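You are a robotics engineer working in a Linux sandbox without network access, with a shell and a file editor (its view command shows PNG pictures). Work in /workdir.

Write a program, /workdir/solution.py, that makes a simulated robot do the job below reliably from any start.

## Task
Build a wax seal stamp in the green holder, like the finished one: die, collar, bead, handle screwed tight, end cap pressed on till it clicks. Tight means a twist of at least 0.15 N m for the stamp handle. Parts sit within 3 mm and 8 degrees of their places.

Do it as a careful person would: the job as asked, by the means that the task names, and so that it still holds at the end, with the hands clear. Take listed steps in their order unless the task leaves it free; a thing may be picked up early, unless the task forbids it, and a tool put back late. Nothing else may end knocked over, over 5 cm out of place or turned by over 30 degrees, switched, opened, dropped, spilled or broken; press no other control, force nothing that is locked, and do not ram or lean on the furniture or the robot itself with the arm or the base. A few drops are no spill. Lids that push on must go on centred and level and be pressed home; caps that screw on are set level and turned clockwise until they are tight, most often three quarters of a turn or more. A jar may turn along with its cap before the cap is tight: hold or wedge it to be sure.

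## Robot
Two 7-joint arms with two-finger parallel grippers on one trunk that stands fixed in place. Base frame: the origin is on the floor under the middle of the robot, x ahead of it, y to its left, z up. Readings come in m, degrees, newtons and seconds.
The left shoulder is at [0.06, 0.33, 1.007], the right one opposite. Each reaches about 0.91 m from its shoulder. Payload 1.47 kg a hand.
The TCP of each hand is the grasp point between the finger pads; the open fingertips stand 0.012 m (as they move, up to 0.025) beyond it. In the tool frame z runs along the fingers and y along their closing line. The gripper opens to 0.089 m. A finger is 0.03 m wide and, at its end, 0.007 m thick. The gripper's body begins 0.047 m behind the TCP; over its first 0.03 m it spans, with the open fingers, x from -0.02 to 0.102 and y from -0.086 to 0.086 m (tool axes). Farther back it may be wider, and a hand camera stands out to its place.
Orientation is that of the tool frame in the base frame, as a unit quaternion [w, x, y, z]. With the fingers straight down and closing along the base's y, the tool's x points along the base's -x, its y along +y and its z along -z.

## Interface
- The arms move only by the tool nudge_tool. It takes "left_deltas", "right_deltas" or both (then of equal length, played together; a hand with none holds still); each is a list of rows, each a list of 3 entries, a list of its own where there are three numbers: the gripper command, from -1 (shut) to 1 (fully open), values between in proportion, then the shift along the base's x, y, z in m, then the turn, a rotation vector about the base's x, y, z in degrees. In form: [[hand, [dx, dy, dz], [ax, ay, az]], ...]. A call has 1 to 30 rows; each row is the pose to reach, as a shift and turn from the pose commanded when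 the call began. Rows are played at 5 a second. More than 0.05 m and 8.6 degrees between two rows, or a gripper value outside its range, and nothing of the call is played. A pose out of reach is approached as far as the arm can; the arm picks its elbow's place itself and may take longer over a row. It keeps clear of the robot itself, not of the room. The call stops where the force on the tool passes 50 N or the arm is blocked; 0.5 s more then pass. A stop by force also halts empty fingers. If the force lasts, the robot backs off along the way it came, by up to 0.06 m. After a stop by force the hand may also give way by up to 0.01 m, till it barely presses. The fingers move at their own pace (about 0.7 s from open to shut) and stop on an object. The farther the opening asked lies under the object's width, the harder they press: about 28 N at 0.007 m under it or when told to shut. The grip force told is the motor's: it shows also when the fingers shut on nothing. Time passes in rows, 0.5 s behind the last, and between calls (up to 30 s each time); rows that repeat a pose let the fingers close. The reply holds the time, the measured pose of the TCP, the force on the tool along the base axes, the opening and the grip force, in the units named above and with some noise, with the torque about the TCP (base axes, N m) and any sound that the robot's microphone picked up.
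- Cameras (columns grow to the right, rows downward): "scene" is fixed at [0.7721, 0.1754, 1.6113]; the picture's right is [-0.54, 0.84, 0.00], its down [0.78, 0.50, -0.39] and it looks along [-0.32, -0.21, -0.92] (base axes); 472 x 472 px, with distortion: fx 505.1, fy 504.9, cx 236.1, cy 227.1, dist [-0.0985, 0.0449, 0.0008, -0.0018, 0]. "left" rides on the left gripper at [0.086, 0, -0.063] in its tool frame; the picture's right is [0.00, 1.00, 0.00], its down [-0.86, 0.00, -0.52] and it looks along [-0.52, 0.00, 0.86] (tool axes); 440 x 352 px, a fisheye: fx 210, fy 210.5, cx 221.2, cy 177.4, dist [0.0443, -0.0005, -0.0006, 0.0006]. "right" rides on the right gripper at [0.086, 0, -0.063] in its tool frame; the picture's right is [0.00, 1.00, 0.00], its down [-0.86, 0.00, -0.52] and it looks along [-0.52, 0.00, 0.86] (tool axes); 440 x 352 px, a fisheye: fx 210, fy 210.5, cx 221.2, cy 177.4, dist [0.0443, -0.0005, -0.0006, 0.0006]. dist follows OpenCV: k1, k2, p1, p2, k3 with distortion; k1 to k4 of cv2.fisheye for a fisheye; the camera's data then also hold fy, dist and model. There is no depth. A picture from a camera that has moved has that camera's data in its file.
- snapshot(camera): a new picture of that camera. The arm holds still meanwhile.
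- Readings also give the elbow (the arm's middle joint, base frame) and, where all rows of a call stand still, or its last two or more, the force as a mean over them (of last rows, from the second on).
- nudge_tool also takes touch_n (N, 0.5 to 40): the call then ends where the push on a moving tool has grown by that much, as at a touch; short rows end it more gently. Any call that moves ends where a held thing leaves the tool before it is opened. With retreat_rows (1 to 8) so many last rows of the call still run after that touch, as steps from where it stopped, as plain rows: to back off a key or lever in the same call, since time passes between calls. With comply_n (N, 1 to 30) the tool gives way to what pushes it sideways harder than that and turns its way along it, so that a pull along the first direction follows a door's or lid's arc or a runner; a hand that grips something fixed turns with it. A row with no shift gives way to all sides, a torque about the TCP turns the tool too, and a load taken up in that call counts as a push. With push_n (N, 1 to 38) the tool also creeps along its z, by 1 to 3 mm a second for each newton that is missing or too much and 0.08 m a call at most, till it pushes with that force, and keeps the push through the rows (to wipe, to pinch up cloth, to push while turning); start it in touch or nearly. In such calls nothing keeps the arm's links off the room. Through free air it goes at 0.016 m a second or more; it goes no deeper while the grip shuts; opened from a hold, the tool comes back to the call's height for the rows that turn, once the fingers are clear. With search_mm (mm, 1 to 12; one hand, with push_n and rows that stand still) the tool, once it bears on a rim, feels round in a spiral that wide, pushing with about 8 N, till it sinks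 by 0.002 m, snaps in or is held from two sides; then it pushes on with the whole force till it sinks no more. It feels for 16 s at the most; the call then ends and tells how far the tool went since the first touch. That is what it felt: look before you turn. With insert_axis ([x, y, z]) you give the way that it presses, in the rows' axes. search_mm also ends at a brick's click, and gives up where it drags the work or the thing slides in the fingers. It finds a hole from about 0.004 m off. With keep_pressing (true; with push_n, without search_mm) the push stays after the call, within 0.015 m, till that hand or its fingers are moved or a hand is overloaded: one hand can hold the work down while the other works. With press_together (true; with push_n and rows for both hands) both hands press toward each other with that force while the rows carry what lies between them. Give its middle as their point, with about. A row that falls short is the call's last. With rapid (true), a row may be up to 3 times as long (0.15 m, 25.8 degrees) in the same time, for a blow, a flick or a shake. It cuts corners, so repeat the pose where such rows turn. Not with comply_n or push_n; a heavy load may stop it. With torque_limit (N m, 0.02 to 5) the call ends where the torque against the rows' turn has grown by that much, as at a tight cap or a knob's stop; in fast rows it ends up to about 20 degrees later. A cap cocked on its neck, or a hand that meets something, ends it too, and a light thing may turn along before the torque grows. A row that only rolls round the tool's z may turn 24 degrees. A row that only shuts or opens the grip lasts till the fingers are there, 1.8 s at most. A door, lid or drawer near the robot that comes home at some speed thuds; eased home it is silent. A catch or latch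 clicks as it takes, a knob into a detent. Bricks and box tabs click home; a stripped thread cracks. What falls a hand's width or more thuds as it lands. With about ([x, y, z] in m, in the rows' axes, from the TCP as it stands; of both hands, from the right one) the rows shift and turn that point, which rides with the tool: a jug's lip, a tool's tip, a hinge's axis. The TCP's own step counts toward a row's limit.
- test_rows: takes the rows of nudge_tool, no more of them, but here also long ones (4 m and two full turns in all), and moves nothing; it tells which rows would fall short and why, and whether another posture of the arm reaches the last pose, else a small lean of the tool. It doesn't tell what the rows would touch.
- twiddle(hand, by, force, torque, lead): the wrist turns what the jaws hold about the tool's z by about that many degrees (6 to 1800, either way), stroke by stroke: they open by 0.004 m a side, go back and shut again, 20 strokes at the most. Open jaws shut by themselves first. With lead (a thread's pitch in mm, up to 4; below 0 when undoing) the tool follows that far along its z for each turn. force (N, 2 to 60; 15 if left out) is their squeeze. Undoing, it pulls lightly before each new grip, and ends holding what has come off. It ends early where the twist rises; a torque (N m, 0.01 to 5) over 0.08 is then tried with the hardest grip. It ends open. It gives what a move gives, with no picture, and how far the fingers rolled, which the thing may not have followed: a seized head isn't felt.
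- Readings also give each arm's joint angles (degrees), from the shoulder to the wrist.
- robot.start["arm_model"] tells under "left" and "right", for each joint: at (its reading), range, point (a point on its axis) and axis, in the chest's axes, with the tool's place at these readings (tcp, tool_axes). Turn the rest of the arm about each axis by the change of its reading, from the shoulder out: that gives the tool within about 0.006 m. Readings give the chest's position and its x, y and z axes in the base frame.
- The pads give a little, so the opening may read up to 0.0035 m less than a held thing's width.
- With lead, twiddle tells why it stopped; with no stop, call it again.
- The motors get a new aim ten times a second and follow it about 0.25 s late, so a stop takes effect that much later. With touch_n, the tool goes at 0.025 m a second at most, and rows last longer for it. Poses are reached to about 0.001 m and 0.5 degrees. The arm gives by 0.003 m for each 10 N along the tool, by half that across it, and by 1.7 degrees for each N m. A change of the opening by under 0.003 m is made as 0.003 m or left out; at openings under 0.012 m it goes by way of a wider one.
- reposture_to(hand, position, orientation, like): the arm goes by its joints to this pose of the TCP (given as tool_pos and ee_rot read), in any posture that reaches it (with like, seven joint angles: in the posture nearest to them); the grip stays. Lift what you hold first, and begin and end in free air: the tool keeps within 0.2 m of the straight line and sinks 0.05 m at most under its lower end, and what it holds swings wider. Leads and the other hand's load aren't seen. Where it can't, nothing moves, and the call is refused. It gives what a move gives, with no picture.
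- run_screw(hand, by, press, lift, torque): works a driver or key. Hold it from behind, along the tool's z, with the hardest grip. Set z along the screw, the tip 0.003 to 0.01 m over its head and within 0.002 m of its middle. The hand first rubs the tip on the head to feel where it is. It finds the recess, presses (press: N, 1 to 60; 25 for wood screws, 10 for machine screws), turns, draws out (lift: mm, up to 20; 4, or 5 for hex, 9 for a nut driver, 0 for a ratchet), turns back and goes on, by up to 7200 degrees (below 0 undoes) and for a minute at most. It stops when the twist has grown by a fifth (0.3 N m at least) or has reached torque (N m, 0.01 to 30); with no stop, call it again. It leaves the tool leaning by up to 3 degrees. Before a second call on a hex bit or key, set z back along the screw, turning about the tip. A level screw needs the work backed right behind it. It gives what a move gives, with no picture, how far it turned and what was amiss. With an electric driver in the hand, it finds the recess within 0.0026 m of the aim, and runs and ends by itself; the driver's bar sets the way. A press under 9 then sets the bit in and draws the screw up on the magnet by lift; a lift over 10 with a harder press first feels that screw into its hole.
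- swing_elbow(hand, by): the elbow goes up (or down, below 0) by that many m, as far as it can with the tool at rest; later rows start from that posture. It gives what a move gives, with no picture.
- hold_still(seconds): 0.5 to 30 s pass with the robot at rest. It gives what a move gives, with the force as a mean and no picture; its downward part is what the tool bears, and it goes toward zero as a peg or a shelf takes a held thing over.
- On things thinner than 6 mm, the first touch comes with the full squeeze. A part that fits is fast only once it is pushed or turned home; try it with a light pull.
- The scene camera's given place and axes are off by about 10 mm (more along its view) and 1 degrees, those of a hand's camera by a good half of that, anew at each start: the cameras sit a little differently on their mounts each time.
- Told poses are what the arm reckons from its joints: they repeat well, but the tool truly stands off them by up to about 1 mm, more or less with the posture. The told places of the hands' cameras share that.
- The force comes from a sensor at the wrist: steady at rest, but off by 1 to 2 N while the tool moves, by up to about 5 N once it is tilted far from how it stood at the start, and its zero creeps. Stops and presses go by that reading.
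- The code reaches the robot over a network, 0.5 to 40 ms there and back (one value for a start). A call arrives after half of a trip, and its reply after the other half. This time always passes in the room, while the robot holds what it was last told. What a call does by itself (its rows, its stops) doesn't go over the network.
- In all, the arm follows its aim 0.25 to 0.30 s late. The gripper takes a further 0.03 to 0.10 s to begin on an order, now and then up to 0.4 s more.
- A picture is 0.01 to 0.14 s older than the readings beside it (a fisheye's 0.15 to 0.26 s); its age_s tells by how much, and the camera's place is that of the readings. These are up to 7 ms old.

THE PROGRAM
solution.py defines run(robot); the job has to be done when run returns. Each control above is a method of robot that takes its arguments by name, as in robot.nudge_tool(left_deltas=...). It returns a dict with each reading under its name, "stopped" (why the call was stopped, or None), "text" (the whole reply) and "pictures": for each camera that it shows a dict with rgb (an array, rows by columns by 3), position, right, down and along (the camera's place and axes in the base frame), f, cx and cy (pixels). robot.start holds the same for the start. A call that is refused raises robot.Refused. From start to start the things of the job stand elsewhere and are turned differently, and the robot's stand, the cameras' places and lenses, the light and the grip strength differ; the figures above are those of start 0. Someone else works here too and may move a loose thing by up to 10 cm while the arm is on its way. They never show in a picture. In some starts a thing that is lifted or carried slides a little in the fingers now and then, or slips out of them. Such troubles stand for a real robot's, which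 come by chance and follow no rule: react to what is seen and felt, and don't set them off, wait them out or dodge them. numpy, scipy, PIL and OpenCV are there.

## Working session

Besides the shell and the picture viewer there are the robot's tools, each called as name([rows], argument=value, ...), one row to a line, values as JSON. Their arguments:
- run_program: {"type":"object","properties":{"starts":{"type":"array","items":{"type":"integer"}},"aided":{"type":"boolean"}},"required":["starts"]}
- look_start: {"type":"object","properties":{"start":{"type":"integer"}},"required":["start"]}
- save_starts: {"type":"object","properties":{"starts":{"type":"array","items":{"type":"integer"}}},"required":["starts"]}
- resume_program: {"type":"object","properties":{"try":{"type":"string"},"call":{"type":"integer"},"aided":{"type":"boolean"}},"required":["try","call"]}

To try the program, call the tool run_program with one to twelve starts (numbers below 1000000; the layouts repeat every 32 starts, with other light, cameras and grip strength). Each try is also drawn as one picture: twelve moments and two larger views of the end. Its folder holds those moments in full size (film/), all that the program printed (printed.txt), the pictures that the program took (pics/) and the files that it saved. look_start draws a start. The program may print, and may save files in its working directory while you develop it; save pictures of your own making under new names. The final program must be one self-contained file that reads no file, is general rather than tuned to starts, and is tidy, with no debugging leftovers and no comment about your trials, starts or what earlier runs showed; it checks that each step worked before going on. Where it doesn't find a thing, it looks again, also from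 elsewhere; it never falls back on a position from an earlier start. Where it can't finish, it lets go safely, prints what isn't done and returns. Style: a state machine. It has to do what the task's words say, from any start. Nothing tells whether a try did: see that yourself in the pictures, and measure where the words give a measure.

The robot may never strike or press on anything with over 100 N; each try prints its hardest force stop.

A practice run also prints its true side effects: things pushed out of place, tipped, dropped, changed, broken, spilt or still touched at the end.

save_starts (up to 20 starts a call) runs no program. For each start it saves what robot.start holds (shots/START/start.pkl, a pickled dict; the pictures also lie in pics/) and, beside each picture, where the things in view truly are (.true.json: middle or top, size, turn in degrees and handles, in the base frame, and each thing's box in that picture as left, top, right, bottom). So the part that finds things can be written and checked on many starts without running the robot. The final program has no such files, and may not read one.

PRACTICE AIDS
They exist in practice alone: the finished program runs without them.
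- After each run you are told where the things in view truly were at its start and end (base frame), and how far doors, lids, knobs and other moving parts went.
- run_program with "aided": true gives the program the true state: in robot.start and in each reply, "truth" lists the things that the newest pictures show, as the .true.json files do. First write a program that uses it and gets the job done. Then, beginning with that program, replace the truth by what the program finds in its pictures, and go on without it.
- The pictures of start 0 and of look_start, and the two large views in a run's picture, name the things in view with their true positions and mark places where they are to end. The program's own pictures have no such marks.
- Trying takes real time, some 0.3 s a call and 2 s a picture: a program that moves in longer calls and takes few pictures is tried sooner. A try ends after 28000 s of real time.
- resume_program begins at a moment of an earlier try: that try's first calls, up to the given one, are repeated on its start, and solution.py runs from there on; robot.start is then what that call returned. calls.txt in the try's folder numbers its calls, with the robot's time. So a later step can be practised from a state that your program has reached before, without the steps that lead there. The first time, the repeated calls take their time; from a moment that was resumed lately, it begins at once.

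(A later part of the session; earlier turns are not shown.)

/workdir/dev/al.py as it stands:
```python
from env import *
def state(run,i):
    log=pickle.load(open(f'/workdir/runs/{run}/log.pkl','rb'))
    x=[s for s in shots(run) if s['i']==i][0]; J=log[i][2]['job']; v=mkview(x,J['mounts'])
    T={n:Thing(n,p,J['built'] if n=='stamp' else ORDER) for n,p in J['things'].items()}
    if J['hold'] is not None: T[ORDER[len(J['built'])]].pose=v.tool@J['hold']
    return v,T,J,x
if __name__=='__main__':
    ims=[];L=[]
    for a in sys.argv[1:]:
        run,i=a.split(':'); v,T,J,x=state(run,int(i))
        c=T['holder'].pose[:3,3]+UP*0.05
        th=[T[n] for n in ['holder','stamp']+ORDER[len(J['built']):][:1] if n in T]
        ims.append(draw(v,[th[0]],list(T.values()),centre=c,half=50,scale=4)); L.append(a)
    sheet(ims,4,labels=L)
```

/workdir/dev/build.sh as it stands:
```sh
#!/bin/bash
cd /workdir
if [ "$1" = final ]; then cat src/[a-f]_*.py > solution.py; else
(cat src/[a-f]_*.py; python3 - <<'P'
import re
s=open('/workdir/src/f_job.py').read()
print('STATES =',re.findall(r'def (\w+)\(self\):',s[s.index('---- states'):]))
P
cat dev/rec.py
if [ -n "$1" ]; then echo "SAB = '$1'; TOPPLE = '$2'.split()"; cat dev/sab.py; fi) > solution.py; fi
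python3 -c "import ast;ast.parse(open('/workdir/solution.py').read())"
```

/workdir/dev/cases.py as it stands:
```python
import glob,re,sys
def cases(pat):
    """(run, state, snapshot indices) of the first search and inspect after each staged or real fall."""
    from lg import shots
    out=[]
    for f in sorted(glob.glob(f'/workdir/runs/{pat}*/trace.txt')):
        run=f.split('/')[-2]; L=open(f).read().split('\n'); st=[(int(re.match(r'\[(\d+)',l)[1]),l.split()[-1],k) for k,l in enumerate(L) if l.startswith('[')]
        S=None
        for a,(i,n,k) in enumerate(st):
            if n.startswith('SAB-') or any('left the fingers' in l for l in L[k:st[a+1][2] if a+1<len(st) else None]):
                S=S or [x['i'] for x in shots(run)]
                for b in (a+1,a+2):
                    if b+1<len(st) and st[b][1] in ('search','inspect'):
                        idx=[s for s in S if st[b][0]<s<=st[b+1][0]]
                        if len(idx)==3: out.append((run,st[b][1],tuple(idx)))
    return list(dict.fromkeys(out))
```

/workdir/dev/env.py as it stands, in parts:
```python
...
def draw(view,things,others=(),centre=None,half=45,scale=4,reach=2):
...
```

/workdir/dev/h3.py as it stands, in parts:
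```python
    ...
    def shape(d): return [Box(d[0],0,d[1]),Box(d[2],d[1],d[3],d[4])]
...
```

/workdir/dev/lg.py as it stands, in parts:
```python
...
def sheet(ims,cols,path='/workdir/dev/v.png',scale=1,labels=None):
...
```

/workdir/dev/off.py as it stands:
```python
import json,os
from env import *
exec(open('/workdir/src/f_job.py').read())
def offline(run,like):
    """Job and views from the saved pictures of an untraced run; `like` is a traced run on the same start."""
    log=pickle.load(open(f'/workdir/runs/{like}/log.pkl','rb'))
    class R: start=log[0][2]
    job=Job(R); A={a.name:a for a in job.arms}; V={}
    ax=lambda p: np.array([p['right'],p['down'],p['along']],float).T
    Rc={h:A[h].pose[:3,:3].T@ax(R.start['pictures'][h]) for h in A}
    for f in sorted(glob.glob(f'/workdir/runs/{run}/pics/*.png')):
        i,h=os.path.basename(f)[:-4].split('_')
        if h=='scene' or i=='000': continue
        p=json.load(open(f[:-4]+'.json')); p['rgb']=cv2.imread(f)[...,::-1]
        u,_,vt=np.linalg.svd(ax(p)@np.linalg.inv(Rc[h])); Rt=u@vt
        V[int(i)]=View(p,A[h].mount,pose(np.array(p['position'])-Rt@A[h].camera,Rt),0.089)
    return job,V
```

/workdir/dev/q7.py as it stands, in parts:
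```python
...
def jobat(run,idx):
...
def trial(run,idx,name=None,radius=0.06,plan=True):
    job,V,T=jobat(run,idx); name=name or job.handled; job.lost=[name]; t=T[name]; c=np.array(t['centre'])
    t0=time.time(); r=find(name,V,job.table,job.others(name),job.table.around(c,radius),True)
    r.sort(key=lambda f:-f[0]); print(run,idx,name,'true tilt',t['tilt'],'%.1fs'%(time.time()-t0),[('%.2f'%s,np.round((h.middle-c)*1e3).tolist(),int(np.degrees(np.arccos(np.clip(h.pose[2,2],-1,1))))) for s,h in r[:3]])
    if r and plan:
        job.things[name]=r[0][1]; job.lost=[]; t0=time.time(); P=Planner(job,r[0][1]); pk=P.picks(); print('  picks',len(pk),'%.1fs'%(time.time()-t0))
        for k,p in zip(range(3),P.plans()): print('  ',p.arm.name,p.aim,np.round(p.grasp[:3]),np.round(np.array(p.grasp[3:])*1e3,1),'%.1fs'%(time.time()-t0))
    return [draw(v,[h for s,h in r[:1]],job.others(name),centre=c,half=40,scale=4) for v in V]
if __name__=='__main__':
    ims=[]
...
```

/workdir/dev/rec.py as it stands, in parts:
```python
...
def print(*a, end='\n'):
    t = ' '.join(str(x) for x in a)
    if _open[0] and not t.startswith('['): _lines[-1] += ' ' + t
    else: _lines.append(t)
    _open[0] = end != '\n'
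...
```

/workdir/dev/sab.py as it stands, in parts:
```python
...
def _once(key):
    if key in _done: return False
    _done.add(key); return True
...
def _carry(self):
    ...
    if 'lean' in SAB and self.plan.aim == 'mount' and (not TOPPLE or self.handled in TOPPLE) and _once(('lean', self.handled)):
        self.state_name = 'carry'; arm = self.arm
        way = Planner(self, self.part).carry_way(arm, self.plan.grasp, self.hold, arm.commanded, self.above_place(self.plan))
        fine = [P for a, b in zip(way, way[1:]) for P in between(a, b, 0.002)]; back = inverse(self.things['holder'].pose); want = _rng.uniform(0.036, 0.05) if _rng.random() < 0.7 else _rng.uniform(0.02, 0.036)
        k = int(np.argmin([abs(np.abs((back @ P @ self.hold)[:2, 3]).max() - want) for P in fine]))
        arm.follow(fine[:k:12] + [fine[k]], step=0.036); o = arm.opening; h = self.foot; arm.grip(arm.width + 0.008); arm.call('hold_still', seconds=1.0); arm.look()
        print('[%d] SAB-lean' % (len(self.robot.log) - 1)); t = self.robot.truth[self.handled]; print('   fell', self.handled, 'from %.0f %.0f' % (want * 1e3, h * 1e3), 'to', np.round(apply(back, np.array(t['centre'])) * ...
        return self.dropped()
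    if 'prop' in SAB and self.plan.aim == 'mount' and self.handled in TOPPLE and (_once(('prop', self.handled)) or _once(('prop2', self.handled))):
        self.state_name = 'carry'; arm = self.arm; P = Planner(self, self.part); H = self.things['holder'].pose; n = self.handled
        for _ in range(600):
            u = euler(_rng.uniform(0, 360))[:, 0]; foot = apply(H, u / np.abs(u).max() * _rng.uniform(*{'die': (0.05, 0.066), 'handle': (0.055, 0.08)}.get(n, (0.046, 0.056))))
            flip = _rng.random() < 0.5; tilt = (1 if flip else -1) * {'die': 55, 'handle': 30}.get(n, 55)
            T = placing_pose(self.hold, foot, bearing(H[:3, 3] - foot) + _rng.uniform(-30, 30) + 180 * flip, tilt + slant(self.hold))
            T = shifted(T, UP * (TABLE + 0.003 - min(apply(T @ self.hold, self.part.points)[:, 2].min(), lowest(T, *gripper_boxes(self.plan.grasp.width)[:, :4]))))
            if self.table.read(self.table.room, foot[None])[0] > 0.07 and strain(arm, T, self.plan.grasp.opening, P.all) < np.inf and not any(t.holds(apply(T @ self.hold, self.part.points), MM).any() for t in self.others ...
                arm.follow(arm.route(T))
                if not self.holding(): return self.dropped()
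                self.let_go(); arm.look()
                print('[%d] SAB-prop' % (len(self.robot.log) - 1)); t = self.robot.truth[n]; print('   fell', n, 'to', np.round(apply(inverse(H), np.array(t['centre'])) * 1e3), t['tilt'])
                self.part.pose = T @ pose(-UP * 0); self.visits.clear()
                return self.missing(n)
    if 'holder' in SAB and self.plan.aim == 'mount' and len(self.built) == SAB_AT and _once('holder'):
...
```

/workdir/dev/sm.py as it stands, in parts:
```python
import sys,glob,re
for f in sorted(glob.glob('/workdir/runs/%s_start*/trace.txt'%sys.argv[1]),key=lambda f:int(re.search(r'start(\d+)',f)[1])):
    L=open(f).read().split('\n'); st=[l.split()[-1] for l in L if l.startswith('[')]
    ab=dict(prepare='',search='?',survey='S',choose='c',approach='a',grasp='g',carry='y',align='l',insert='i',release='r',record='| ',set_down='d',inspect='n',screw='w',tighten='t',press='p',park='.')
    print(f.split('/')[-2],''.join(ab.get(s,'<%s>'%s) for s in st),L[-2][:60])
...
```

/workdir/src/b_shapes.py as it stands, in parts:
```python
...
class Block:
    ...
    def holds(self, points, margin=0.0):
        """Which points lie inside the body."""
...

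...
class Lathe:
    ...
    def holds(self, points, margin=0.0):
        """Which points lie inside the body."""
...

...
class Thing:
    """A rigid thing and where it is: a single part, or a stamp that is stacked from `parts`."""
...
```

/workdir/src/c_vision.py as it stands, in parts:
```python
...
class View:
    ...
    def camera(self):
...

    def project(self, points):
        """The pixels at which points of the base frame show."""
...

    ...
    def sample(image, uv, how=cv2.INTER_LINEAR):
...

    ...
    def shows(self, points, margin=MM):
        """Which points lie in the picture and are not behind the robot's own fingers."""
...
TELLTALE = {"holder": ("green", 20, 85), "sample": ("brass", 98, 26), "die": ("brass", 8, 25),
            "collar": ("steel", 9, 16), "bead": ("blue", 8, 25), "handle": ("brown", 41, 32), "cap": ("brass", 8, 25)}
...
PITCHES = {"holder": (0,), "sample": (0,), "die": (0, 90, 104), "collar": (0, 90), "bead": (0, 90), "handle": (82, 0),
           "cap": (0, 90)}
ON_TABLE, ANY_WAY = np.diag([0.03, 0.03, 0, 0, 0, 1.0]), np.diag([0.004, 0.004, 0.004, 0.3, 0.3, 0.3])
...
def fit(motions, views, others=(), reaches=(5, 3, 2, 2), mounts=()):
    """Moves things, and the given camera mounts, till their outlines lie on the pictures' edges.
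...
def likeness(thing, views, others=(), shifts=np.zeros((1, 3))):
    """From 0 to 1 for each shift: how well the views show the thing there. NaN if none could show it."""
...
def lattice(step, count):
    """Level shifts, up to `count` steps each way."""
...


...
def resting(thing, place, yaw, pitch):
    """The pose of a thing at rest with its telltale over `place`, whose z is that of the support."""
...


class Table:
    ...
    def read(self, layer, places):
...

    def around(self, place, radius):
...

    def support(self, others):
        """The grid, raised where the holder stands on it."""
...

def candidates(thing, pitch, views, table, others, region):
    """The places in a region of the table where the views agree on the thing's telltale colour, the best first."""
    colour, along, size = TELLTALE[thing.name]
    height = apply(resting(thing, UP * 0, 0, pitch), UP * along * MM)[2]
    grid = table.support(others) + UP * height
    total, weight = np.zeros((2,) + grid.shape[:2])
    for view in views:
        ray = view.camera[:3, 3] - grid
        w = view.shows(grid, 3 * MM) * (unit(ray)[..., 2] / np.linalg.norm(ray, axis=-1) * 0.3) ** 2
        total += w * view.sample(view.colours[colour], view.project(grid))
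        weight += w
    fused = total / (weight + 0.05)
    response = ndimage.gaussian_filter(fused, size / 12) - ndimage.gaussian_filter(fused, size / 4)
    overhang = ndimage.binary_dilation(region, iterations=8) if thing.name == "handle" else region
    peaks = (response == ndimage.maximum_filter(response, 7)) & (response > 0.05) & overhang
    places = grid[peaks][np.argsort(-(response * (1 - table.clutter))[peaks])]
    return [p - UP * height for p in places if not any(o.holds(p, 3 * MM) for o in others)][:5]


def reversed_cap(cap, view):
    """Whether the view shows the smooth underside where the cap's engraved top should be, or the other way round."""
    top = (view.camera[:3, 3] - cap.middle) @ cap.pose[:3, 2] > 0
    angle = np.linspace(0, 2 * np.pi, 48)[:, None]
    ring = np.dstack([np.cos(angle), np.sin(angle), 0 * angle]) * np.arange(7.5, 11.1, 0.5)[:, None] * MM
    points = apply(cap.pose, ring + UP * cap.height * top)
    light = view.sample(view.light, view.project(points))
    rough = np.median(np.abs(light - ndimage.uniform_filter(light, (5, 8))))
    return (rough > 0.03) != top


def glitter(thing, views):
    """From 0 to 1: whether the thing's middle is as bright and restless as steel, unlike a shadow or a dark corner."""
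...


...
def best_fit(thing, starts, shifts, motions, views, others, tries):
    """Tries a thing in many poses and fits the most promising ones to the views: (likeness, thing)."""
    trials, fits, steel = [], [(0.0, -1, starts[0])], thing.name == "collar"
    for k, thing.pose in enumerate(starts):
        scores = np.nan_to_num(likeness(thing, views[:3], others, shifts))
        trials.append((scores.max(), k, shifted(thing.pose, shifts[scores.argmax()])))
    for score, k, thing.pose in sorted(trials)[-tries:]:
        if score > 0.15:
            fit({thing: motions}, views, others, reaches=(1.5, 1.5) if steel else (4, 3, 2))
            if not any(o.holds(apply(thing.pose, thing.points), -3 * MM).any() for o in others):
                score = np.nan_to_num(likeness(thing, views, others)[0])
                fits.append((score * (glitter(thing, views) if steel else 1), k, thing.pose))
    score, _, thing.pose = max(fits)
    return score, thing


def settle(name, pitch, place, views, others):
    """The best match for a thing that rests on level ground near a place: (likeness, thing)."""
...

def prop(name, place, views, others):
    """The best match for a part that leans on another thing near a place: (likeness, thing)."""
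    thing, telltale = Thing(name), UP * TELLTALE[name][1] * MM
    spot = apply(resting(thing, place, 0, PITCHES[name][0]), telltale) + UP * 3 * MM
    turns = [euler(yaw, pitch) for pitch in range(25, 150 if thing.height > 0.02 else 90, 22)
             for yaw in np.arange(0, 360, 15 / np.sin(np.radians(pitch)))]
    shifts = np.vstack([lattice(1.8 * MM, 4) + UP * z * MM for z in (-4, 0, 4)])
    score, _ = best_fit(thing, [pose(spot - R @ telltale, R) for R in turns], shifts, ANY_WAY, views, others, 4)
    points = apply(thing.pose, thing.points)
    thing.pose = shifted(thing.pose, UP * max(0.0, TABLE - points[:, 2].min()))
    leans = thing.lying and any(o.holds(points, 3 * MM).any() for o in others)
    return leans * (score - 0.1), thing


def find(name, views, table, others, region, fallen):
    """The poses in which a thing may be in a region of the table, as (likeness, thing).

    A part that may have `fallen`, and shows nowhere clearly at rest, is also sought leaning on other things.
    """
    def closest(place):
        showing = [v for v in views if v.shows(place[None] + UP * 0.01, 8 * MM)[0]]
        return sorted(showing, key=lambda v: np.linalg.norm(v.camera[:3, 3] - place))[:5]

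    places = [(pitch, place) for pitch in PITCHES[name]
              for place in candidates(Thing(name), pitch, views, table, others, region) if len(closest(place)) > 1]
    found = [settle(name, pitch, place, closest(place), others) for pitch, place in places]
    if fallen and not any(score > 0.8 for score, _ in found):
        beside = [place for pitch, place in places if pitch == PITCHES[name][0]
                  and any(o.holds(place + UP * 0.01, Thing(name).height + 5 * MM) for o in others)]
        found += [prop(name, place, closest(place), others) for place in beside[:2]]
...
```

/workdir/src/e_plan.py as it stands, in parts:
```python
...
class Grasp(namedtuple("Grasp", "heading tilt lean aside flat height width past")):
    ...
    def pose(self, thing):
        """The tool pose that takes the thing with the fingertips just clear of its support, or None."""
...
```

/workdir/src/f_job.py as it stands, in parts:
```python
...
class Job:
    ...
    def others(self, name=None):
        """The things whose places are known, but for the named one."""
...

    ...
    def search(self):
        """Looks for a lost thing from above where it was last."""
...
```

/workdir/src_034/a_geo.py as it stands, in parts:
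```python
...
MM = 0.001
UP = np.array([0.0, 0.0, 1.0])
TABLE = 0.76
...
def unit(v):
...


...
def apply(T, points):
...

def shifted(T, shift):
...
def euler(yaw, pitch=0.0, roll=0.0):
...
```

```bash
cd /workdir && python3 - <<'E'
def sub(f,a,b):
    f='src/'+f; s=open(f).read(); assert s.count(a)==1,(f,a,s.count(a)); open(f,'w').write(s.replace(a,b))
s=open('src/c_vision.py').read()
a=s.index('def candidates('); b=s.index('def reversed_cap(')
s=s[:a]+'''def candidates(name, height, views, table, others, region):
    """The places in a region of the table over which the views agree on a thing's telltale colour, the best first.

    Each place comes with the nearest views that show it.
    """
    colour, _, size = TELLTALE[name]
    grid = table.support(others) + UP * height
    total, weight = np.zeros((2,) + grid.shape[:2])
    for view in views:
        ray = view.camera[:3, 3] - grid
        w = view.shows(grid, 3 * MM) * (unit(ray)[..., 2] / np.linalg.norm(ray, axis=-1) * 0.3) ** 2
        total += w * view.sample(view.colours[colour], view.project(grid))
        weight += w
    fused = total / (weight + 0.05)
    response = ndimage.gaussian_filter(fused, size / 12) - ndimage.gaussian_filter(fused, size / 4)
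    overhang = ndimage.binary_dilation(region, iterations=8) if name == "handle" else region
    peaks = (response == ndimage.maximum_filter(response, 7)) & (response > 0.05) & overhang
    spots = grid[peaks][np.argsort(-(response * (1 - table.clutter))[peaks])]
    for place in [p - UP * height for p in spots if not any(o.holds(p, 3 * MM) for o in others)][:5]:
        showing = [v for v in views if v.shows(place[None] + UP * 0.01, 8 * MM)[0]]
        if len(showing) > 1:
            yield place, sorted(showing, key=lambda v: np.linalg.norm(v.camera[:3, 3] - place))[:5]


'''+s[b:]
a=s.index('def prop(')
s=s[:a]+'''def prop(name, place, views, others):
    """The best match for a part that leans on another thing, from the table or from the holder: (likeness, thing)."""
    thing = Thing(name)
    starts = [resting(thing, np.r_[place[:2], TABLE + level], yaw, pitch) for level in (0, 21 * MM)
              for pitch in range(20, 140 if thing.height > 0.02 else 90, 19)
              for yaw in np.arange(0, 360, 15 / np.sin(np.radians(pitch)))]
    score, _ = best_fit(thing, starts, lattice(1.6 * MM, 5), ANY_WAY, views, others, 4)
    points = apply(thing.pose, thing.points)
    thing.pose = shifted(thing.pose, UP * max(0.0, TABLE - points[:, 2].min()))
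    leans = thing.lying and any(o.holds(points, 3 * MM).any() for o in others)
    return leans * (score - 0.1), thing


def find(name, views, table, others, region, fallen):
    """The poses in which a thing may be in a region of the table, as (likeness, thing).

    A part that may have `fallen`, and shows nowhere clearly at rest, is also sought leaning on other things.
    """
    thing, found = Thing(name), []
    for pitch in PITCHES[name]:
        height = apply(resting(thing, UP * 0, 0, pitch), UP * TELLTALE[name][1] * MM)[2]
        found += [settle(name, pitch, place, close, others)
                  for place, close in candidates(name, height, views, table, others, region)]
    for height in (12 * MM, 34 * MM) if fallen and not any(score > 0.8 for score, _ in found) else ():
        beside = [(place, close) for place, close in candidates(name, height, views, table, others, region)
                  if any(o.holds(place + UP * 0.01, thing.height + 5 * MM) for o in others)]
        found += [prop(name, place, close, others) for place, close in beside[:1]]
    return [(score, match) for score, match in found if score > (0.35 if name == "collar" else 0.22)]
'''
open('src/c_vision.py','w').write(s)
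E
cd dev; cat > q8.py <<'E'
from q7 import *
from cases import cases
from multiprocessing import Pool
import io,contextlib
def one(c):
    run,st,idx=c; o=io.StringIO()
    with contextlib.redirect_stdout(o): trial(run,idx,radius=0.1 if st=='search' else 0.06,plan=False)
    return st[0]+' '+o.getvalue().rstrip()
if __name__=='__main__':
    C=[c for p in sys.argv[1:] for c in cases(p)]
    with Pool(2) as P:
        for l in P.imap(one,C): print(l[:200].replace('.0,',',').replace('.0]',']'),flush=True)
E
time python3 q8.py 041 039
```

```text
s 041_start6 (101, 103, 105) handle true tilt 41 10.6s [('0.84', [1, -0, -0], 41)]
s 041_start7 (130, 132, 134) handle true tilt 43 21.6s [('0.85', [-0, -0, -1], 43), ('0.85', [-0, -0, -1], 43), ('0.53', [4, -0, 6], 82)]
s 041_start7 (182, 184, 186) handle true tilt 81 1.5s [('0.84', [-1, -1, -1], 82), ('0.30', [-6, 11, 14], 0)]
i 041_start7 (188, 190, 192) handle true tilt 81 1.5s [('0.92', [-1, -1, -1], 82)]
s 041_start7 (241, 243, 245) handle true tilt 46 27.3s [('0.75', [-1, -1, -0], 45), ('0.75', [-1, -1, -0], 45)]
i 041_start7 (247, 249, 251) handle true tilt 46 28.4s [('0.74', [-1, -1, 0], 45), ('0.31', [-5, 1, -14], 82)]
s 041_start8 (120, 122, 124) handle true tilt 44 24.0s [('0.77', [-0, 1, -0], 44)]
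i 041_start8 (126, 128, 130) handle true tilt 44 13.0s [('0.82', [0, 1, 0], 44)]
s 041_start8 (164, 166, 168) handle true tilt 40 28.5s [('0.69', [0, 0, -0], 40), ('0.69', [0, 0, -0], 40)]
i 041_start8 (170, 172, 174) handle true tilt 40 28.7s [('0.70', [0, 0, -0], 40), ('0.70', [0, 0, -0], 40)]
s 041_start9 (101, 103, 105) handle true tilt 57 28.0s [('0.84', [1, 1, -0], 56), ('0.66', [2, 2, 4], 82)]
i 041_start9 (107, 109, 111) handle true tilt 57 27.2s [('0.85', [1, 1, 1], 56), ('0.60', [2, 2, 4], 82)]
s 041_start9 (163, 165, 167) handle true tilt 81 3.3s [('0.93', [1, 1, -1], 82), ('0.34', [1, -1, -1], 82), ('0.31', [2, 10, 14], 0)]
i 041_start9 (169, 171, 173) handle true tilt 81 3.5s [('0.99', [0, 0, -1], 82), ('0.34', [-6, -0, -1], 82), ('0.24', [4, 16, 14], 0)]
s 039_start222 (33, 35, 37) die true tilt 54 16.0s [('0.59', [-2, -0, 1], 50), ('0.59', [-2, -0, 1], 50), ('0.56', [-11, 9, 0], 0)]
i 039_start222 (42, 44, 46) die true tilt 54 15.8s [('0.81', [-0, -1, 0], 55), ('0.80', [-0, -1, 0], 55)]
real	2m30.258s
user	4m41.953s
sys	0m1.429s
```

```bash
cd /workdir/dev; time python3 q8.py 040 037 036 035 033 031 030 > q8.out; python3 - <<'E'
import re,ast
n=0
for l in open('/workdir/dev/q8.out'):
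    m=re.search(r'tilt (\d+) ([\d.]+)s (\[.*)',l); t=int(m[1]); r=re.findall(r"\('([\d.]+)', \[(.*?)\], (\d+)\)",m[3]); n+=1
    ok=r and max(abs(float(x)) for x in r[0][1].split(','))<=3 and min(abs(int(r[0][2])-t),abs(180-int(r[0][2])-t))<8
    if not ok or 10<t<75 or float(m[2])>15: print('' if ok else 'BAD',l.rstrip()[:170])
print(n)
E
```

```text
BAD s 040_start1 (211, 213, 215) handle true tilt 90 3.5s [('0.87', [-0, -1, -2], 82), ('0.40', [6, -1, -2], 82), ('0.29', [-1, -12, 13], 0)]
BAD i 040_start1 (217, 219, 221) handle true tilt 90 3.3s [('0.84', [-0, -1, -2], 82), ('0.32', [6, -2, -2], 82)]
 s 040_start3 (39, 41, 43) die true tilt 104 15.2s [('0.68', [1, -1, -0], 104), ('0.50', [2, -0, 3], 90), ('0.40', [-4, -17, 15], 0)]
BAD s 040_start3 (95, 97, 99) collar true tilt 19 8.8s [('0.60', [2, -8, 6], 89), ('0.55', [-2, -6, 1], 0)]
BAD i 040_start3 (101, 103, 105) collar true tilt 19 8.8s [('0.50', [3, -7, 6], 89), ('0.44', [3, -6, 1], 0)]
BAD s 040_start4 (40, 42, 44) die true tilt 1 1.2s []
87
real	3m8.502s
user	6m0.148s
sys	0m3.321s
```

```bash
cd /workdir/dev; cat > q9.py <<'E'
from q7 import *
import q7,off,env
def show(run,idx):
    job,V,T=jobat(run,idx); n=job.handled; t=T[n]; c=np.array(t['centre']); o=job.others(n); ims=[]
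    for h in (0.012,0.034):
        for place,close in list(candidates(n,h,V,job.table,o,job.table.around(c,0.06)))[:2]:
            s,th=prop(n,place,close,o); print(h,np.round((place-c)*1e3),'%.2f'%s,np.round((th.middle-c)*1e3),np.degrees(np.arccos(th.pose[2,2])).round(),likeness(th,V,o),glitter(th,V))
            if not ims: ims=[draw(v,[th],o,centre=c,half=30,scale=5) for v in V]
    best=max(((np.nan_to_num(likeness(Thing(n,pose(c-R@UP*Thing(n).height/2,R)),V,o,lattice(MM,2))).max(),y) for y in range(0,360,15) for R in [euler(y,t['tilt'])]))
    R=euler(best[1],t['tilt']); th=Thing(n,pose(c-R@UP*Thing(n).height/2,R)); fit({th:ANY_WAY},V,o,(1.5,1.5)); print('truth',best,likeness(th,V,o),glitter(th,V),np.round((th.middle-c)*1e3))
    sheet(ims+[draw(v,[th],o,centre=c,half=30,scale=5) for v in V],3)
if __name__=='__main__':
    run,idx=sys.argv[1].split(':'); show(run,eval(idx))
E
python3 q9.py 040_start3:101,103,105
```

```text
0.012 [  1.   0. -10.] -0.10 [ -0.   0. -22.] 20.0 [nan] 1.0
0.012 [ 49.   3. -10.] -0.10 [ 48.   3. -22.] 20.0 [0.07] 0.03141135
0.034 [ 10.  -3. -10.] -0.10 [  9.  -3. -22.] 20.0 [nan] 0.73611546
0.034 [-20.  18. -31.] -0.10 [-21.  18. -22.] 20.0 [0.06] 0.5780138
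truth (np.float64(0.829911819510121), 75) [0.85] 1.0 [ 0. -1.  0.]
```

```bash
cd /workdir && python3 - <<'E'
def sub(f,a,b):
    f='src/'+f; s=open(f).read(); assert s.count(a)==1,(f,a,s.count(a)); open(f,'w').write(s.replace(a,b))
sub('c_vision.py','''    score, _ = best_fit(thing, starts, lattice(1.6 * MM, 5), ANY_WAY, views, others, 4)
''','''    starts = [T for T in starts if all(o.holds(apply(T, thing.points)).mean() < 0.25 for o in others)]
    score, _ = best_fit(thing, starts, lattice(1.6 * MM, 5), ANY_WAY, views, others, 4)
''')
sub('c_vision.py','[(0.0, -1, starts[0])]','[(0.0, -1, np.eye(4))]')
E
cd dev; python3 q9.py 040_start3:101,103,105;  python3 q9.py 040_start3:95,97,99
```

```text
0.012 [  1.   0. -10.] 0.75 [ 0. -1.  0.] 17.0 [0.85] 1.0
0.012 [ 49.   3. -10.] -0.10 [55. -3. -1.] 84.0 [0.26] 0.0
0.034 [ 10.  -3. -10.] 0.66 [ 1. -1.  0.] 22.0 [0.76] 1.0
0.034 [-20.  18. -31.] -0.10 [-14.  11.   3.] 66.0 [0.37] 0.0031188875
truth (np.float64(0.829911819510121), 75) [0.85] 1.0 [ 0. -1.  0.]
0.012 [ 1. -9. -5.] 0.69 [ 0. -1.  0.] 20.0 [0.79] 1.0
0.012 [  1.   3. -10.] 0.62 [-1.  0. -2.] 14.0 [0.72] 1.0
0.034 [  4.   3. -10.] 0.65 [-1.  1. -1.] 13.0 [0.75] 1.0
0.034 [ 52.  -3. -31.] -0.07 [ 53. -12.  -0.] 89.0 [0.45] 0.055860206
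truth (np.float64(0.7776690248843429), 90) [0.73] 1.0 [-0. -0. -1.]
```

```bash
cd /workdir && python3 - <<'E'
def sub(f,a,b):
    s=open(f).read(); assert s.count(a)==1,(f,a,s.count(a)); open(f,'w').write(s.replace(a,b))
sub('dev/sab.py',"UP * (TABLE + 0.003 - min(","UP * (TABLE + 0.003 + _ * 0.00004 - min(")
sub('dev/sab.py',"(_once(('prop', self.handled)) or _once(('prop2', self.handled)))","(_once(('prop', self.handled)) or self.handled == 'die' and _once('prop2'))")
E
dev/build.sh prop "die collar bead handle cap"
```

```text
(no output)
```

run_program(starts=[6,7,10,11], aided=true)

```text
start 6: the program ran to its end; ended at 815 s after 259 calls; force stops 0; side effects: none; picture: runs/042_start6/film.png
truly, at the start (base frame, m): die holder middle [0.626, 0.067, 0.773], turned -92.0 degrees; square bee die middle [0.645, -0.047, 0.784], turned 155.0 degrees; stamp collar middle [0.706, 0.121, 0.766], turned 93.0 degrees; porcelain bead middle [0.745, -0.223, 0.766], turned -170.0 degrees; stamp handle middle [0.611, -0.199, 0.775], turned 169.0 degrees; brass end cap middle [0.723, -0.082, 0.766], turned -34.0 degrees
truly, at the end (base frame, m): die holder middle [0.626, 0.067, 0.773], turned -92.0 degrees; square bee die middle [0.626, 0.068, 0.806], turned 178.0 degrees; stamp collar middle [0.626, 0.068, 0.801], turned 72.0 degrees; porcelain bead middle [0.625, 0.068, 0.813], turned -142.0 degrees; stamp handle middle [0.626, 0.068, 0.849], turned -150.0 degrees; brass end cap middle [0.626, 0.068, 0.878], turned -20.0 degrees; finished seal stamp middle [0.69, -0.315, 0.811], turned -100.0 degrees
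truly, parts that move: red diamond book cover turns from 0 (shut) to 178 (open) degrees: -0 at the start, -0 to -0 on the way, -0 at the end
The stamp is built.

start 7: the program ran to its end; ended at 713 s after 251 calls; force stops 0; side effects: none; picture: runs/042_start7/film.png
truly, at the start (base frame, m): die holder middle [0.715, 0.124, 0.773], turned -71.0 degrees; square bee die middle [0.619, 0.118, 0.784], turned 156.0 degrees; stamp collar middle [0.544, 0.068, 0.766], turned -30.0 degrees; porcelain bead middle [0.543, 0.015, 0.766], turned -117.0 degrees; stamp handle middle [0.771, 0.003, 0.775], turned 107.0 degrees; brass end cap middle [0.63, 0.234, 0.766], turned -129.0 degrees; finished seal stamp middle [0.69, -0.015, 0.811], turned -100.0 degrees
truly, at the end (base frame, m): die holder middle [0.715, 0.124, 0.773], turned -71.0 degrees; square bee die middle [0.743, 0.246, 0.769], turned -97.0 degrees; stamp collar middle [0.544, 0.068, 0.766], turned -30.0 degrees; porcelain bead middle [0.543, 0.015, 0.766], turned -117.0 degrees; stamp handle middle [0.616, 0.102, 0.775], turned 166.0 degrees; brass end cap middle [0.63, 0.234, 0.766], turned -129.0 degrees
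truly, parts that move: black album cover turns from 0 (shut) to 178 (open) degrees: -0 at the start, -0 to -0 on the way, -0 at the end; top check of the blue pad turns from 0 (shut) to 170 (open) degrees: -0 at the start, -0 to -0 on the way, -0 at the end; top check of the purple pad turns from 0 (shut) to 170 (open) degrees: -0 at the start, -0 to -0 on the way, -0 at the end
Not done: die, collar, bead, handle, cap

start 10: the program ran to its end; ended at 756 s after 230 calls; force stops 0; side effects: none; picture: runs/042_start10/film.png
truly, at the start (base frame, m): die holder middle [0.685, -0.019, 0.773], turned 92.0 degrees; square bee die middle [0.566, -0.054, 0.784], turned 51.0 degrees; stamp collar middle [0.56, -0.142, 0.766], turned -173.0 degrees; porcelain bead middle [0.552, -0.285, 0.766], turned -169.0 degrees; stamp handle middle [0.756, -0.136, 0.775], turned -74.0 degrees; brass end cap middle [0.688, -0.183, 0.766], turned 177.0 degrees; finished seal stamp middle [0.69, -0.265, 0.811], turned -100.0 degrees
truly, at the end (base frame, m): die holder middle [0.684, -0.02, 0.773], turned 89.0 degrees; square bee die middle [0.685, -0.019, 0.806], turned 89.0 degrees; stamp collar middle [0.684, -0.019, 0.801], turned -172.0 degrees; porcelain bead middle [0.684, -0.019, 0.813], turned -121.0 degrees; stamp handle middle [0.685, -0.019, 0.849], turned 60.0 degrees; brass end cap middle [0.685, -0.019, 0.878], turned -110.0 degrees; finished seal stamp middle [0.69, -0.265, 0.811], turned -100.0 degrees
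truly, parts that move: red diamond book cover turns from 0 (shut) to 178 (open) degrees: -0 at the start, -0 to -0 on the way, -0 at the end; top check of the blue pad turns from 0 (shut) to 170 (open) degrees: -0 at the start, -0 to -0 on the way, -0 at the end; top check of the purple pad turns from 0 (shut) to 170 (open) degrees: -0 at the start, -0 to -0 on the way, -0 at the end; black album cover turns from 0 (shut) to 178 (open) degrees: -0 at the start, -0 to -0 on the way, -0 at the end
The stamp is built.

start 11: the program ran to its end; ended at 637 s after 204 calls; force stops 0; side effects: none; picture: runs/042_start11/film.png
truly, at the start (base frame, m): die holder middle [0.662, -0.096, 0.773], turned -155.0 degrees; square bee die middle [0.562, -0.007, 0.784], turned 83.0 degrees; stamp collar middle [0.548, 0.083, 0.766], turned -30.0 degrees; porcelain bead middle [0.572, -0.187, 0.766], turned 19.0 degrees; stamp handle middle [0.685, -0.204, 0.775], turned 91.0 degrees; brass end cap middle [0.519, -0.142, 0.766], turned -65.0 degrees; finished seal stamp middle [0.64, -0.315, 0.811], turned -100.0 degrees
truly, at the end (base frame, m): die holder middle [0.662, -0.096, 0.773], turned -155.0 degrees; square bee die middle [0.662, -0.096, 0.806], turned 116.0 degrees; stamp collar middle [0.663, -0.095, 0.801], turned -46.0 degrees; porcelain bead middle [0.662, -0.095, 0.813], turned 41.0 degrees; stamp handle middle [0.662, -0.096, 0.849], turned 116.0 degrees; brass end cap middle [0.662, -0.096, 0.878], turned -81.0 degrees; finished seal stamp middle [0.64, -0.315, 0.811], turned -100.0 degrees
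truly, parts that move: red diamond book cover turns from 0 (shut) to 178 (open) degrees: -0 at the start, -0 to -0 on the way, -0 at the end
The stamp is built.
```

```bash
cd /workdir; dev/build.sh final; python3 dev/sm.py 042 | grep -v "search rest\|left the fingers\|seat" | cut -c1-360 | head -70
```

```text
042_start6 Sca?ncag<SAB-prop>?ncag<SAB-prop>?ncagylir| cagylir| cagylir| cagydncag<SAB-prop>?S?ncagydncagyliwtr| cagylipr| . The stamp is built.
         near 0.0 [0. 0.] 
         fell die to [ 66. -58.  24.] 0
         fell die to [60. 67. 24.] 0
         fell handle to [ 5. 51. 29.] 39
         find handle 0
042_start7 Scag<SAB-prop>?ncag?ncagydncagydncagydncagydncagydncagydncagydncagydncagydncagydncagy?<give_up>. Not done: die, collar, bead, handle, cap
         fell die to [  2. -63.  24.] 0
042_start10 Scag<SAB-prop>?ncag<SAB-prop>?ncagylir| cagylir| cagylir| cagydncagydncag<SAB-prop>?ncagydncagyliwtr| cagylipr| . The stamp is built.
         fell die to [73. 28. 24.] 0
         fell die to [ 39. -64.  24.] 0
         fell handle to [-3. 55. 28.] 44
042_start11 Scag<SAB-prop>?ncag<SAB-prop>?ncagylir| cagylir| cagylir| cagydncag<SAB-prop>?ncagydncagyliwtr| cagylipr| . The stamp is built.
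         fell die to [62. 17. 24.] 0
         fell die to [ 72. -43.  24.] 0
         fell handle to [ 52. -29.  29.] 38
```

```bash
cd /workdir; wc -l src/*.py; cat runs/042_start7/trace.txt | cut -c1-220 | head -150
```

```text
   87 src/a_geo.py
  186 src/b_shapes.py
  391 src/c_vision.py
  165 src/d_arm.py
  259 src/e_plan.py
  477 src/f_job.py
 1565 total
[0 0s] prepare
[2 7s] survey
   find holder 1.00 *[0.717 0.124 0.773]U
   find sample 0.68 *[ 0.689 -0.015  0.81 ]U
   find bead 0.96 *[0.542 0.014 0.767]U 0.44 [0.545 0.013 0.773]L
   find handle 0.75 *[0.77  0.003 0.774]L 0.32 [0.764 0.003 0.774]L
   find die 0.89 *[0.619 0.118 0.784]U 0.26 [0.63  0.234 0.784]U 0.25 [0.613 0.104 0.769]L
   find cap 0.96 *[0.629 0.234 0.765]U 0.47 [0.631 0.232 0.773]L
   find collar 0.85 *[0.543 0.068 0.766]U 0.53 [0.543 0.065 0.77 ]L 0.35 [0.853 0.193 0.77 ]L
[24 56s] choose
die left mount [-36.   0.   0.] 0 False [ 6. -0.  0.] [0.72 0.12]
[27 91s] approach
   pic 29 true-believed [-0.5 -0.1 -0.5] tilt 0 yaw 156.0
   near 0.98 [-1.2 -0.5] 
[29 97s] grasp
   pic 37 true-believed [119.8 -52.6  -0.5] tilt 0 yaw 84.0
[37] SAB-prop
   fell die to [  2. -63.  24.] 0
[37 113s] search
   holder [-0.55  0.09] 1.00
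   seat die 0.0
   find die 0.87 *[0.738 0.065 0.784]U 0.42 [0.858 0.01  0.769]L 0.41 [0.846 0.037 0.769]L
[43 124s] inspect
   pic 45 true-believed [ 0.1 -0.4 -0.5] tilt 0 yaw 84.0
   pic 47 true-believed [ 0.1 -0.4 -0.5] tilt 0 yaw 84.0
   pic 49 true-believed [ 0.1 -0.4 -0.5] tilt 0 yaw 84.0
   find die 0.85 *[0.738 0.065 0.784]U
   find handle 0.96 *[0.77  0.002 0.774]L 0.31 [0.771 0.005 0.774]L 0.23 [ 0.771 -0.004  0.789]U
[49 147s] choose
die left mount [-66.   8.   0.] 0 False [-42.   8.   0.] [0.71 0.12]
[50 147s] approach
   pic 52 true-believed [ 0.3  0.2 -0.5] tilt 0 yaw 84.0
   near 0.74 [0.  0.1] 
[52 160s] grasp
   stopped: stopped in row 7 (left hand): the held thing left the tool; the commanded pose is now the measured one
The die left the fingers.
[59 171s] search
   holder [ 0.13 -0.04] 0.99
   seat die 0.0
   find die 0.78 *[0.725 0.055 0.769]L 0.68 [0.725 0.054 0.769]L 0.68 [0.725 0.054 0.769]L
[65 181s] inspect
   pic 67 true-believed [0.7 0.5 0.1] tilt 104 yaw -105.0
   pic 69 true-believed [0.7 0.5 0.1] tilt 104 yaw -105.0
   pic 71 true-believed [0.7 0.5 0.1] tilt 104 yaw -105.0
   find die 0.85 *[0.725 0.055 0.769]L 0.57 [0.726 0.054 0.772]L 0.36 [0.724 0.055 0.772]L
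   find handle 0.95 *[0.767 0.002 0.774]L 0.32 [0.766 0.004 0.774]L
[71 220s] choose
handle left lay [-75.  25.   0.] 0 True [-82.  25.   0.] [0.61 0.13]
[72 220s] approach
   pic 75 true-believed [ 0.6  0.3 -0.3] tilt 82 yaw 162.0
   near 0.91 [-0.2 -0.1] 
[75 239s] grasp
[78 245s] carry
[79 249s] set_down
[82 257s] inspect
   pic 84 true-believed [-0.5 -0.1  0.7] tilt 81 yaw 166.0
   pic 86 true-believed [-0.5 -0.1  0.7] tilt 81 yaw 166.0
   pic 88 true-believed [-0.5 -0.1  0.7] tilt 81 yaw 166.0
   find handle 0.94 *[0.615 0.102 0.774]L 0.31 [0.621 0.103 0.774]L 0.26 [0.62  0.087 0.789]U
[88 271s] choose
die left lay [-15.  10.   0.] -11 True [-7. 10.  0.] [0.75 0.24]
[89 271s] approach
   pic 91 true-believed [0.7 0.5 0.1] tilt 104 yaw -105.0
   near 0.89 [-0.1 -0.3] 
[91 281s] grasp
[94 286s] carry
[95 291s] set_down
[98 298s] inspect
   pic 100 true-believed [1.  0.5 0.3] tilt 104 yaw -97.0
   pic 102 true-believed [1.  0.5 0.3] tilt 104 yaw -97.0
   pic 104 true-believed [1.  0.5 0.3] tilt 104 yaw -97.0
   find die 0.88 *[0.724 0.246 0.769]L 0.56 [0.725 0.245 0.772]L 0.34 [0.723 0.245 0.772]L
[104 314s] choose
die left stand [ -7. -15.   0.] 11 False [-7. 52.  0.] [0.69 0.25]
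[105 314s] approach
   pic 107 true-believed [1.  0.5 0.1] tilt 104 yaw -97.0
   near 0.99 [-0.  -0.3] 
[107 325s] grasp
[110 330s] carry
[111 336s] set_down
[114 343s] inspect
   pic 116 true-believed [ 15.7  -2.9 -37.1] tilt 104 yaw -100.0
   pic 118 true-believed [ 15.7  -2.9 -37.1] tilt 104 yaw -100.0
   pic 120 true-believed [ 15.7  -2.9 -37.1] tilt 104 yaw -100.0
   find die 0.89 *[0.739 0.242 0.769]L 0.55 [0.74  0.242 0.772]L 0.33 [0.739 0.242 0.772]L
[120 359s] choose
die left lay [-11.   0.   0.] -6 False [-7. -0.  0.] [0.73 0.25]
[121 359s] approach
   pic 123 true-believed [0.4 0.6 0.1] tilt 104 yaw -100.0
   near 0.95 [-0.1 -0.3] 
[123 373s] grasp
[126 378s] carry
[127 380s] set_down
[130 388s] inspect
   pic 132 true-believed [1.  0.7 0.2] tilt 104 yaw -97.0
   pic 134 true-believed [1.  0.7 0.2] tilt 104 yaw -97.0
   pic 136 true-believed [1.  0.7 0.2] tilt 104 yaw -97.0
   find die 0.89 *[0.742 0.246 0.769]L 0.55 [0.743 0.245 0.772]L 0.33 [0.74  0.245 0.772]L
[136 404s] choose
die left lay [-7.  0.  0.] -6 False [-7. -0.  0.] [0.73 0.25]
[137 404s] approach
   pic 139 true-believed [1.2 0.5 0.1] tilt 104 yaw -97.0
   near 0.97 [-0.  -0.1] 
[139 416s] grasp
[142 422s] carry
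[143 424s] set_down
[146 432s] inspect
   pic 148 true-believed [0.9 0.3 0.3] tilt 104 yaw -97.0
   pic 150 true-believed [0.9 0.3 0.3] tilt 104 yaw -97.0
   pic 152 true-believed [0.9 0.3 0.3] tilt 104 yaw -97.0
   find die 0.90 *[0.742 0.245 0.769]L 0.55 [0.743 0.245 0.772]L 0.34 [0.741 0.246 0.772]L
[152 447s] choose
die left lay [-7.  0.  0.] -6 False [-7. -0.  0.] [0.73 0.25]
[153 447s] approach
   pic 155 true-believed [0.8 0.8 0.1] tilt 104 yaw -97.0
   near 0.96 [0.  0.1] 
[155 459s] grasp
[158 465s] carry
[159 467s] set_down
[162 475s] inspect
   pic 164 true-believed [ 0.6  0.3 -0. ] tilt 104 yaw -97.0
   pic 166 true-believed [ 0.6  0.3 -0. ] tilt 104 yaw -97.0
   pic 168 true-believed [ 0.6  0.3 -0. ] tilt 104 yaw -97.0
   find die 0.88 *[0.742 0.245 0.769]L 0.57 [0.743 0.245 0.772]L 0.35 [0.741 0.245 0.772]L
[168 491s] choose
die left lay [-7.  0.  0.] -6 False [-7. -0.  0.] [0.73 0.25]
[169 491s] approach
   pic 171 true-believed [0.6 0.8 0.1] tilt 104 yaw -97.0
   near 0.97 [-0.  -0.1] 
[171 503s] grasp
[174 508s] carry
[175 511s] set_down
[178 519s] inspect
   pic 180 true-believed [ 0.5 -0.5  0.2] tilt 104 yaw -97.0
   pic 182 true-believed [ 0.5 -0.5  0.2] tilt 104 yaw -97.0
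   pic 184 true-believed [ 0.5 -0.5  0.2] tilt 104 yaw -97.0
   find die 0.89 *[0.742 0.245 0.769]L 0.55 [0.743 0.245 0.772]L 0.34 [0.741 0.245 0.772]L
[184 534s] choose
die left lay [-7.  0.  0.] -6 False [-7. -0.  0.] [0.73 0.25]
[185 534s] approach
   pic 187 true-believed [0.6 0.  0.1] tilt 104 yaw -97.0
   near 0.98 [0.  0.1] 
[187 546s] grasp
[190 552s] carry
[191 554s] set_down
[194 562s] inspect
   pic 196 true-believed [1.1 0.1 0. ] tilt 104 yaw -97.0
   pic 198 true-believed [1.1 0.1 0. ] tilt 104 yaw -97.0
   pic 200 true-believed [1.1 0.1 0. ] tilt 104 yaw -97.0
   find die 0.88 *[0.743 0.245 0.769]L 0.55 [0.743 0.245 0.772]L 0.34 [0.742 0.245 0.772]L
```

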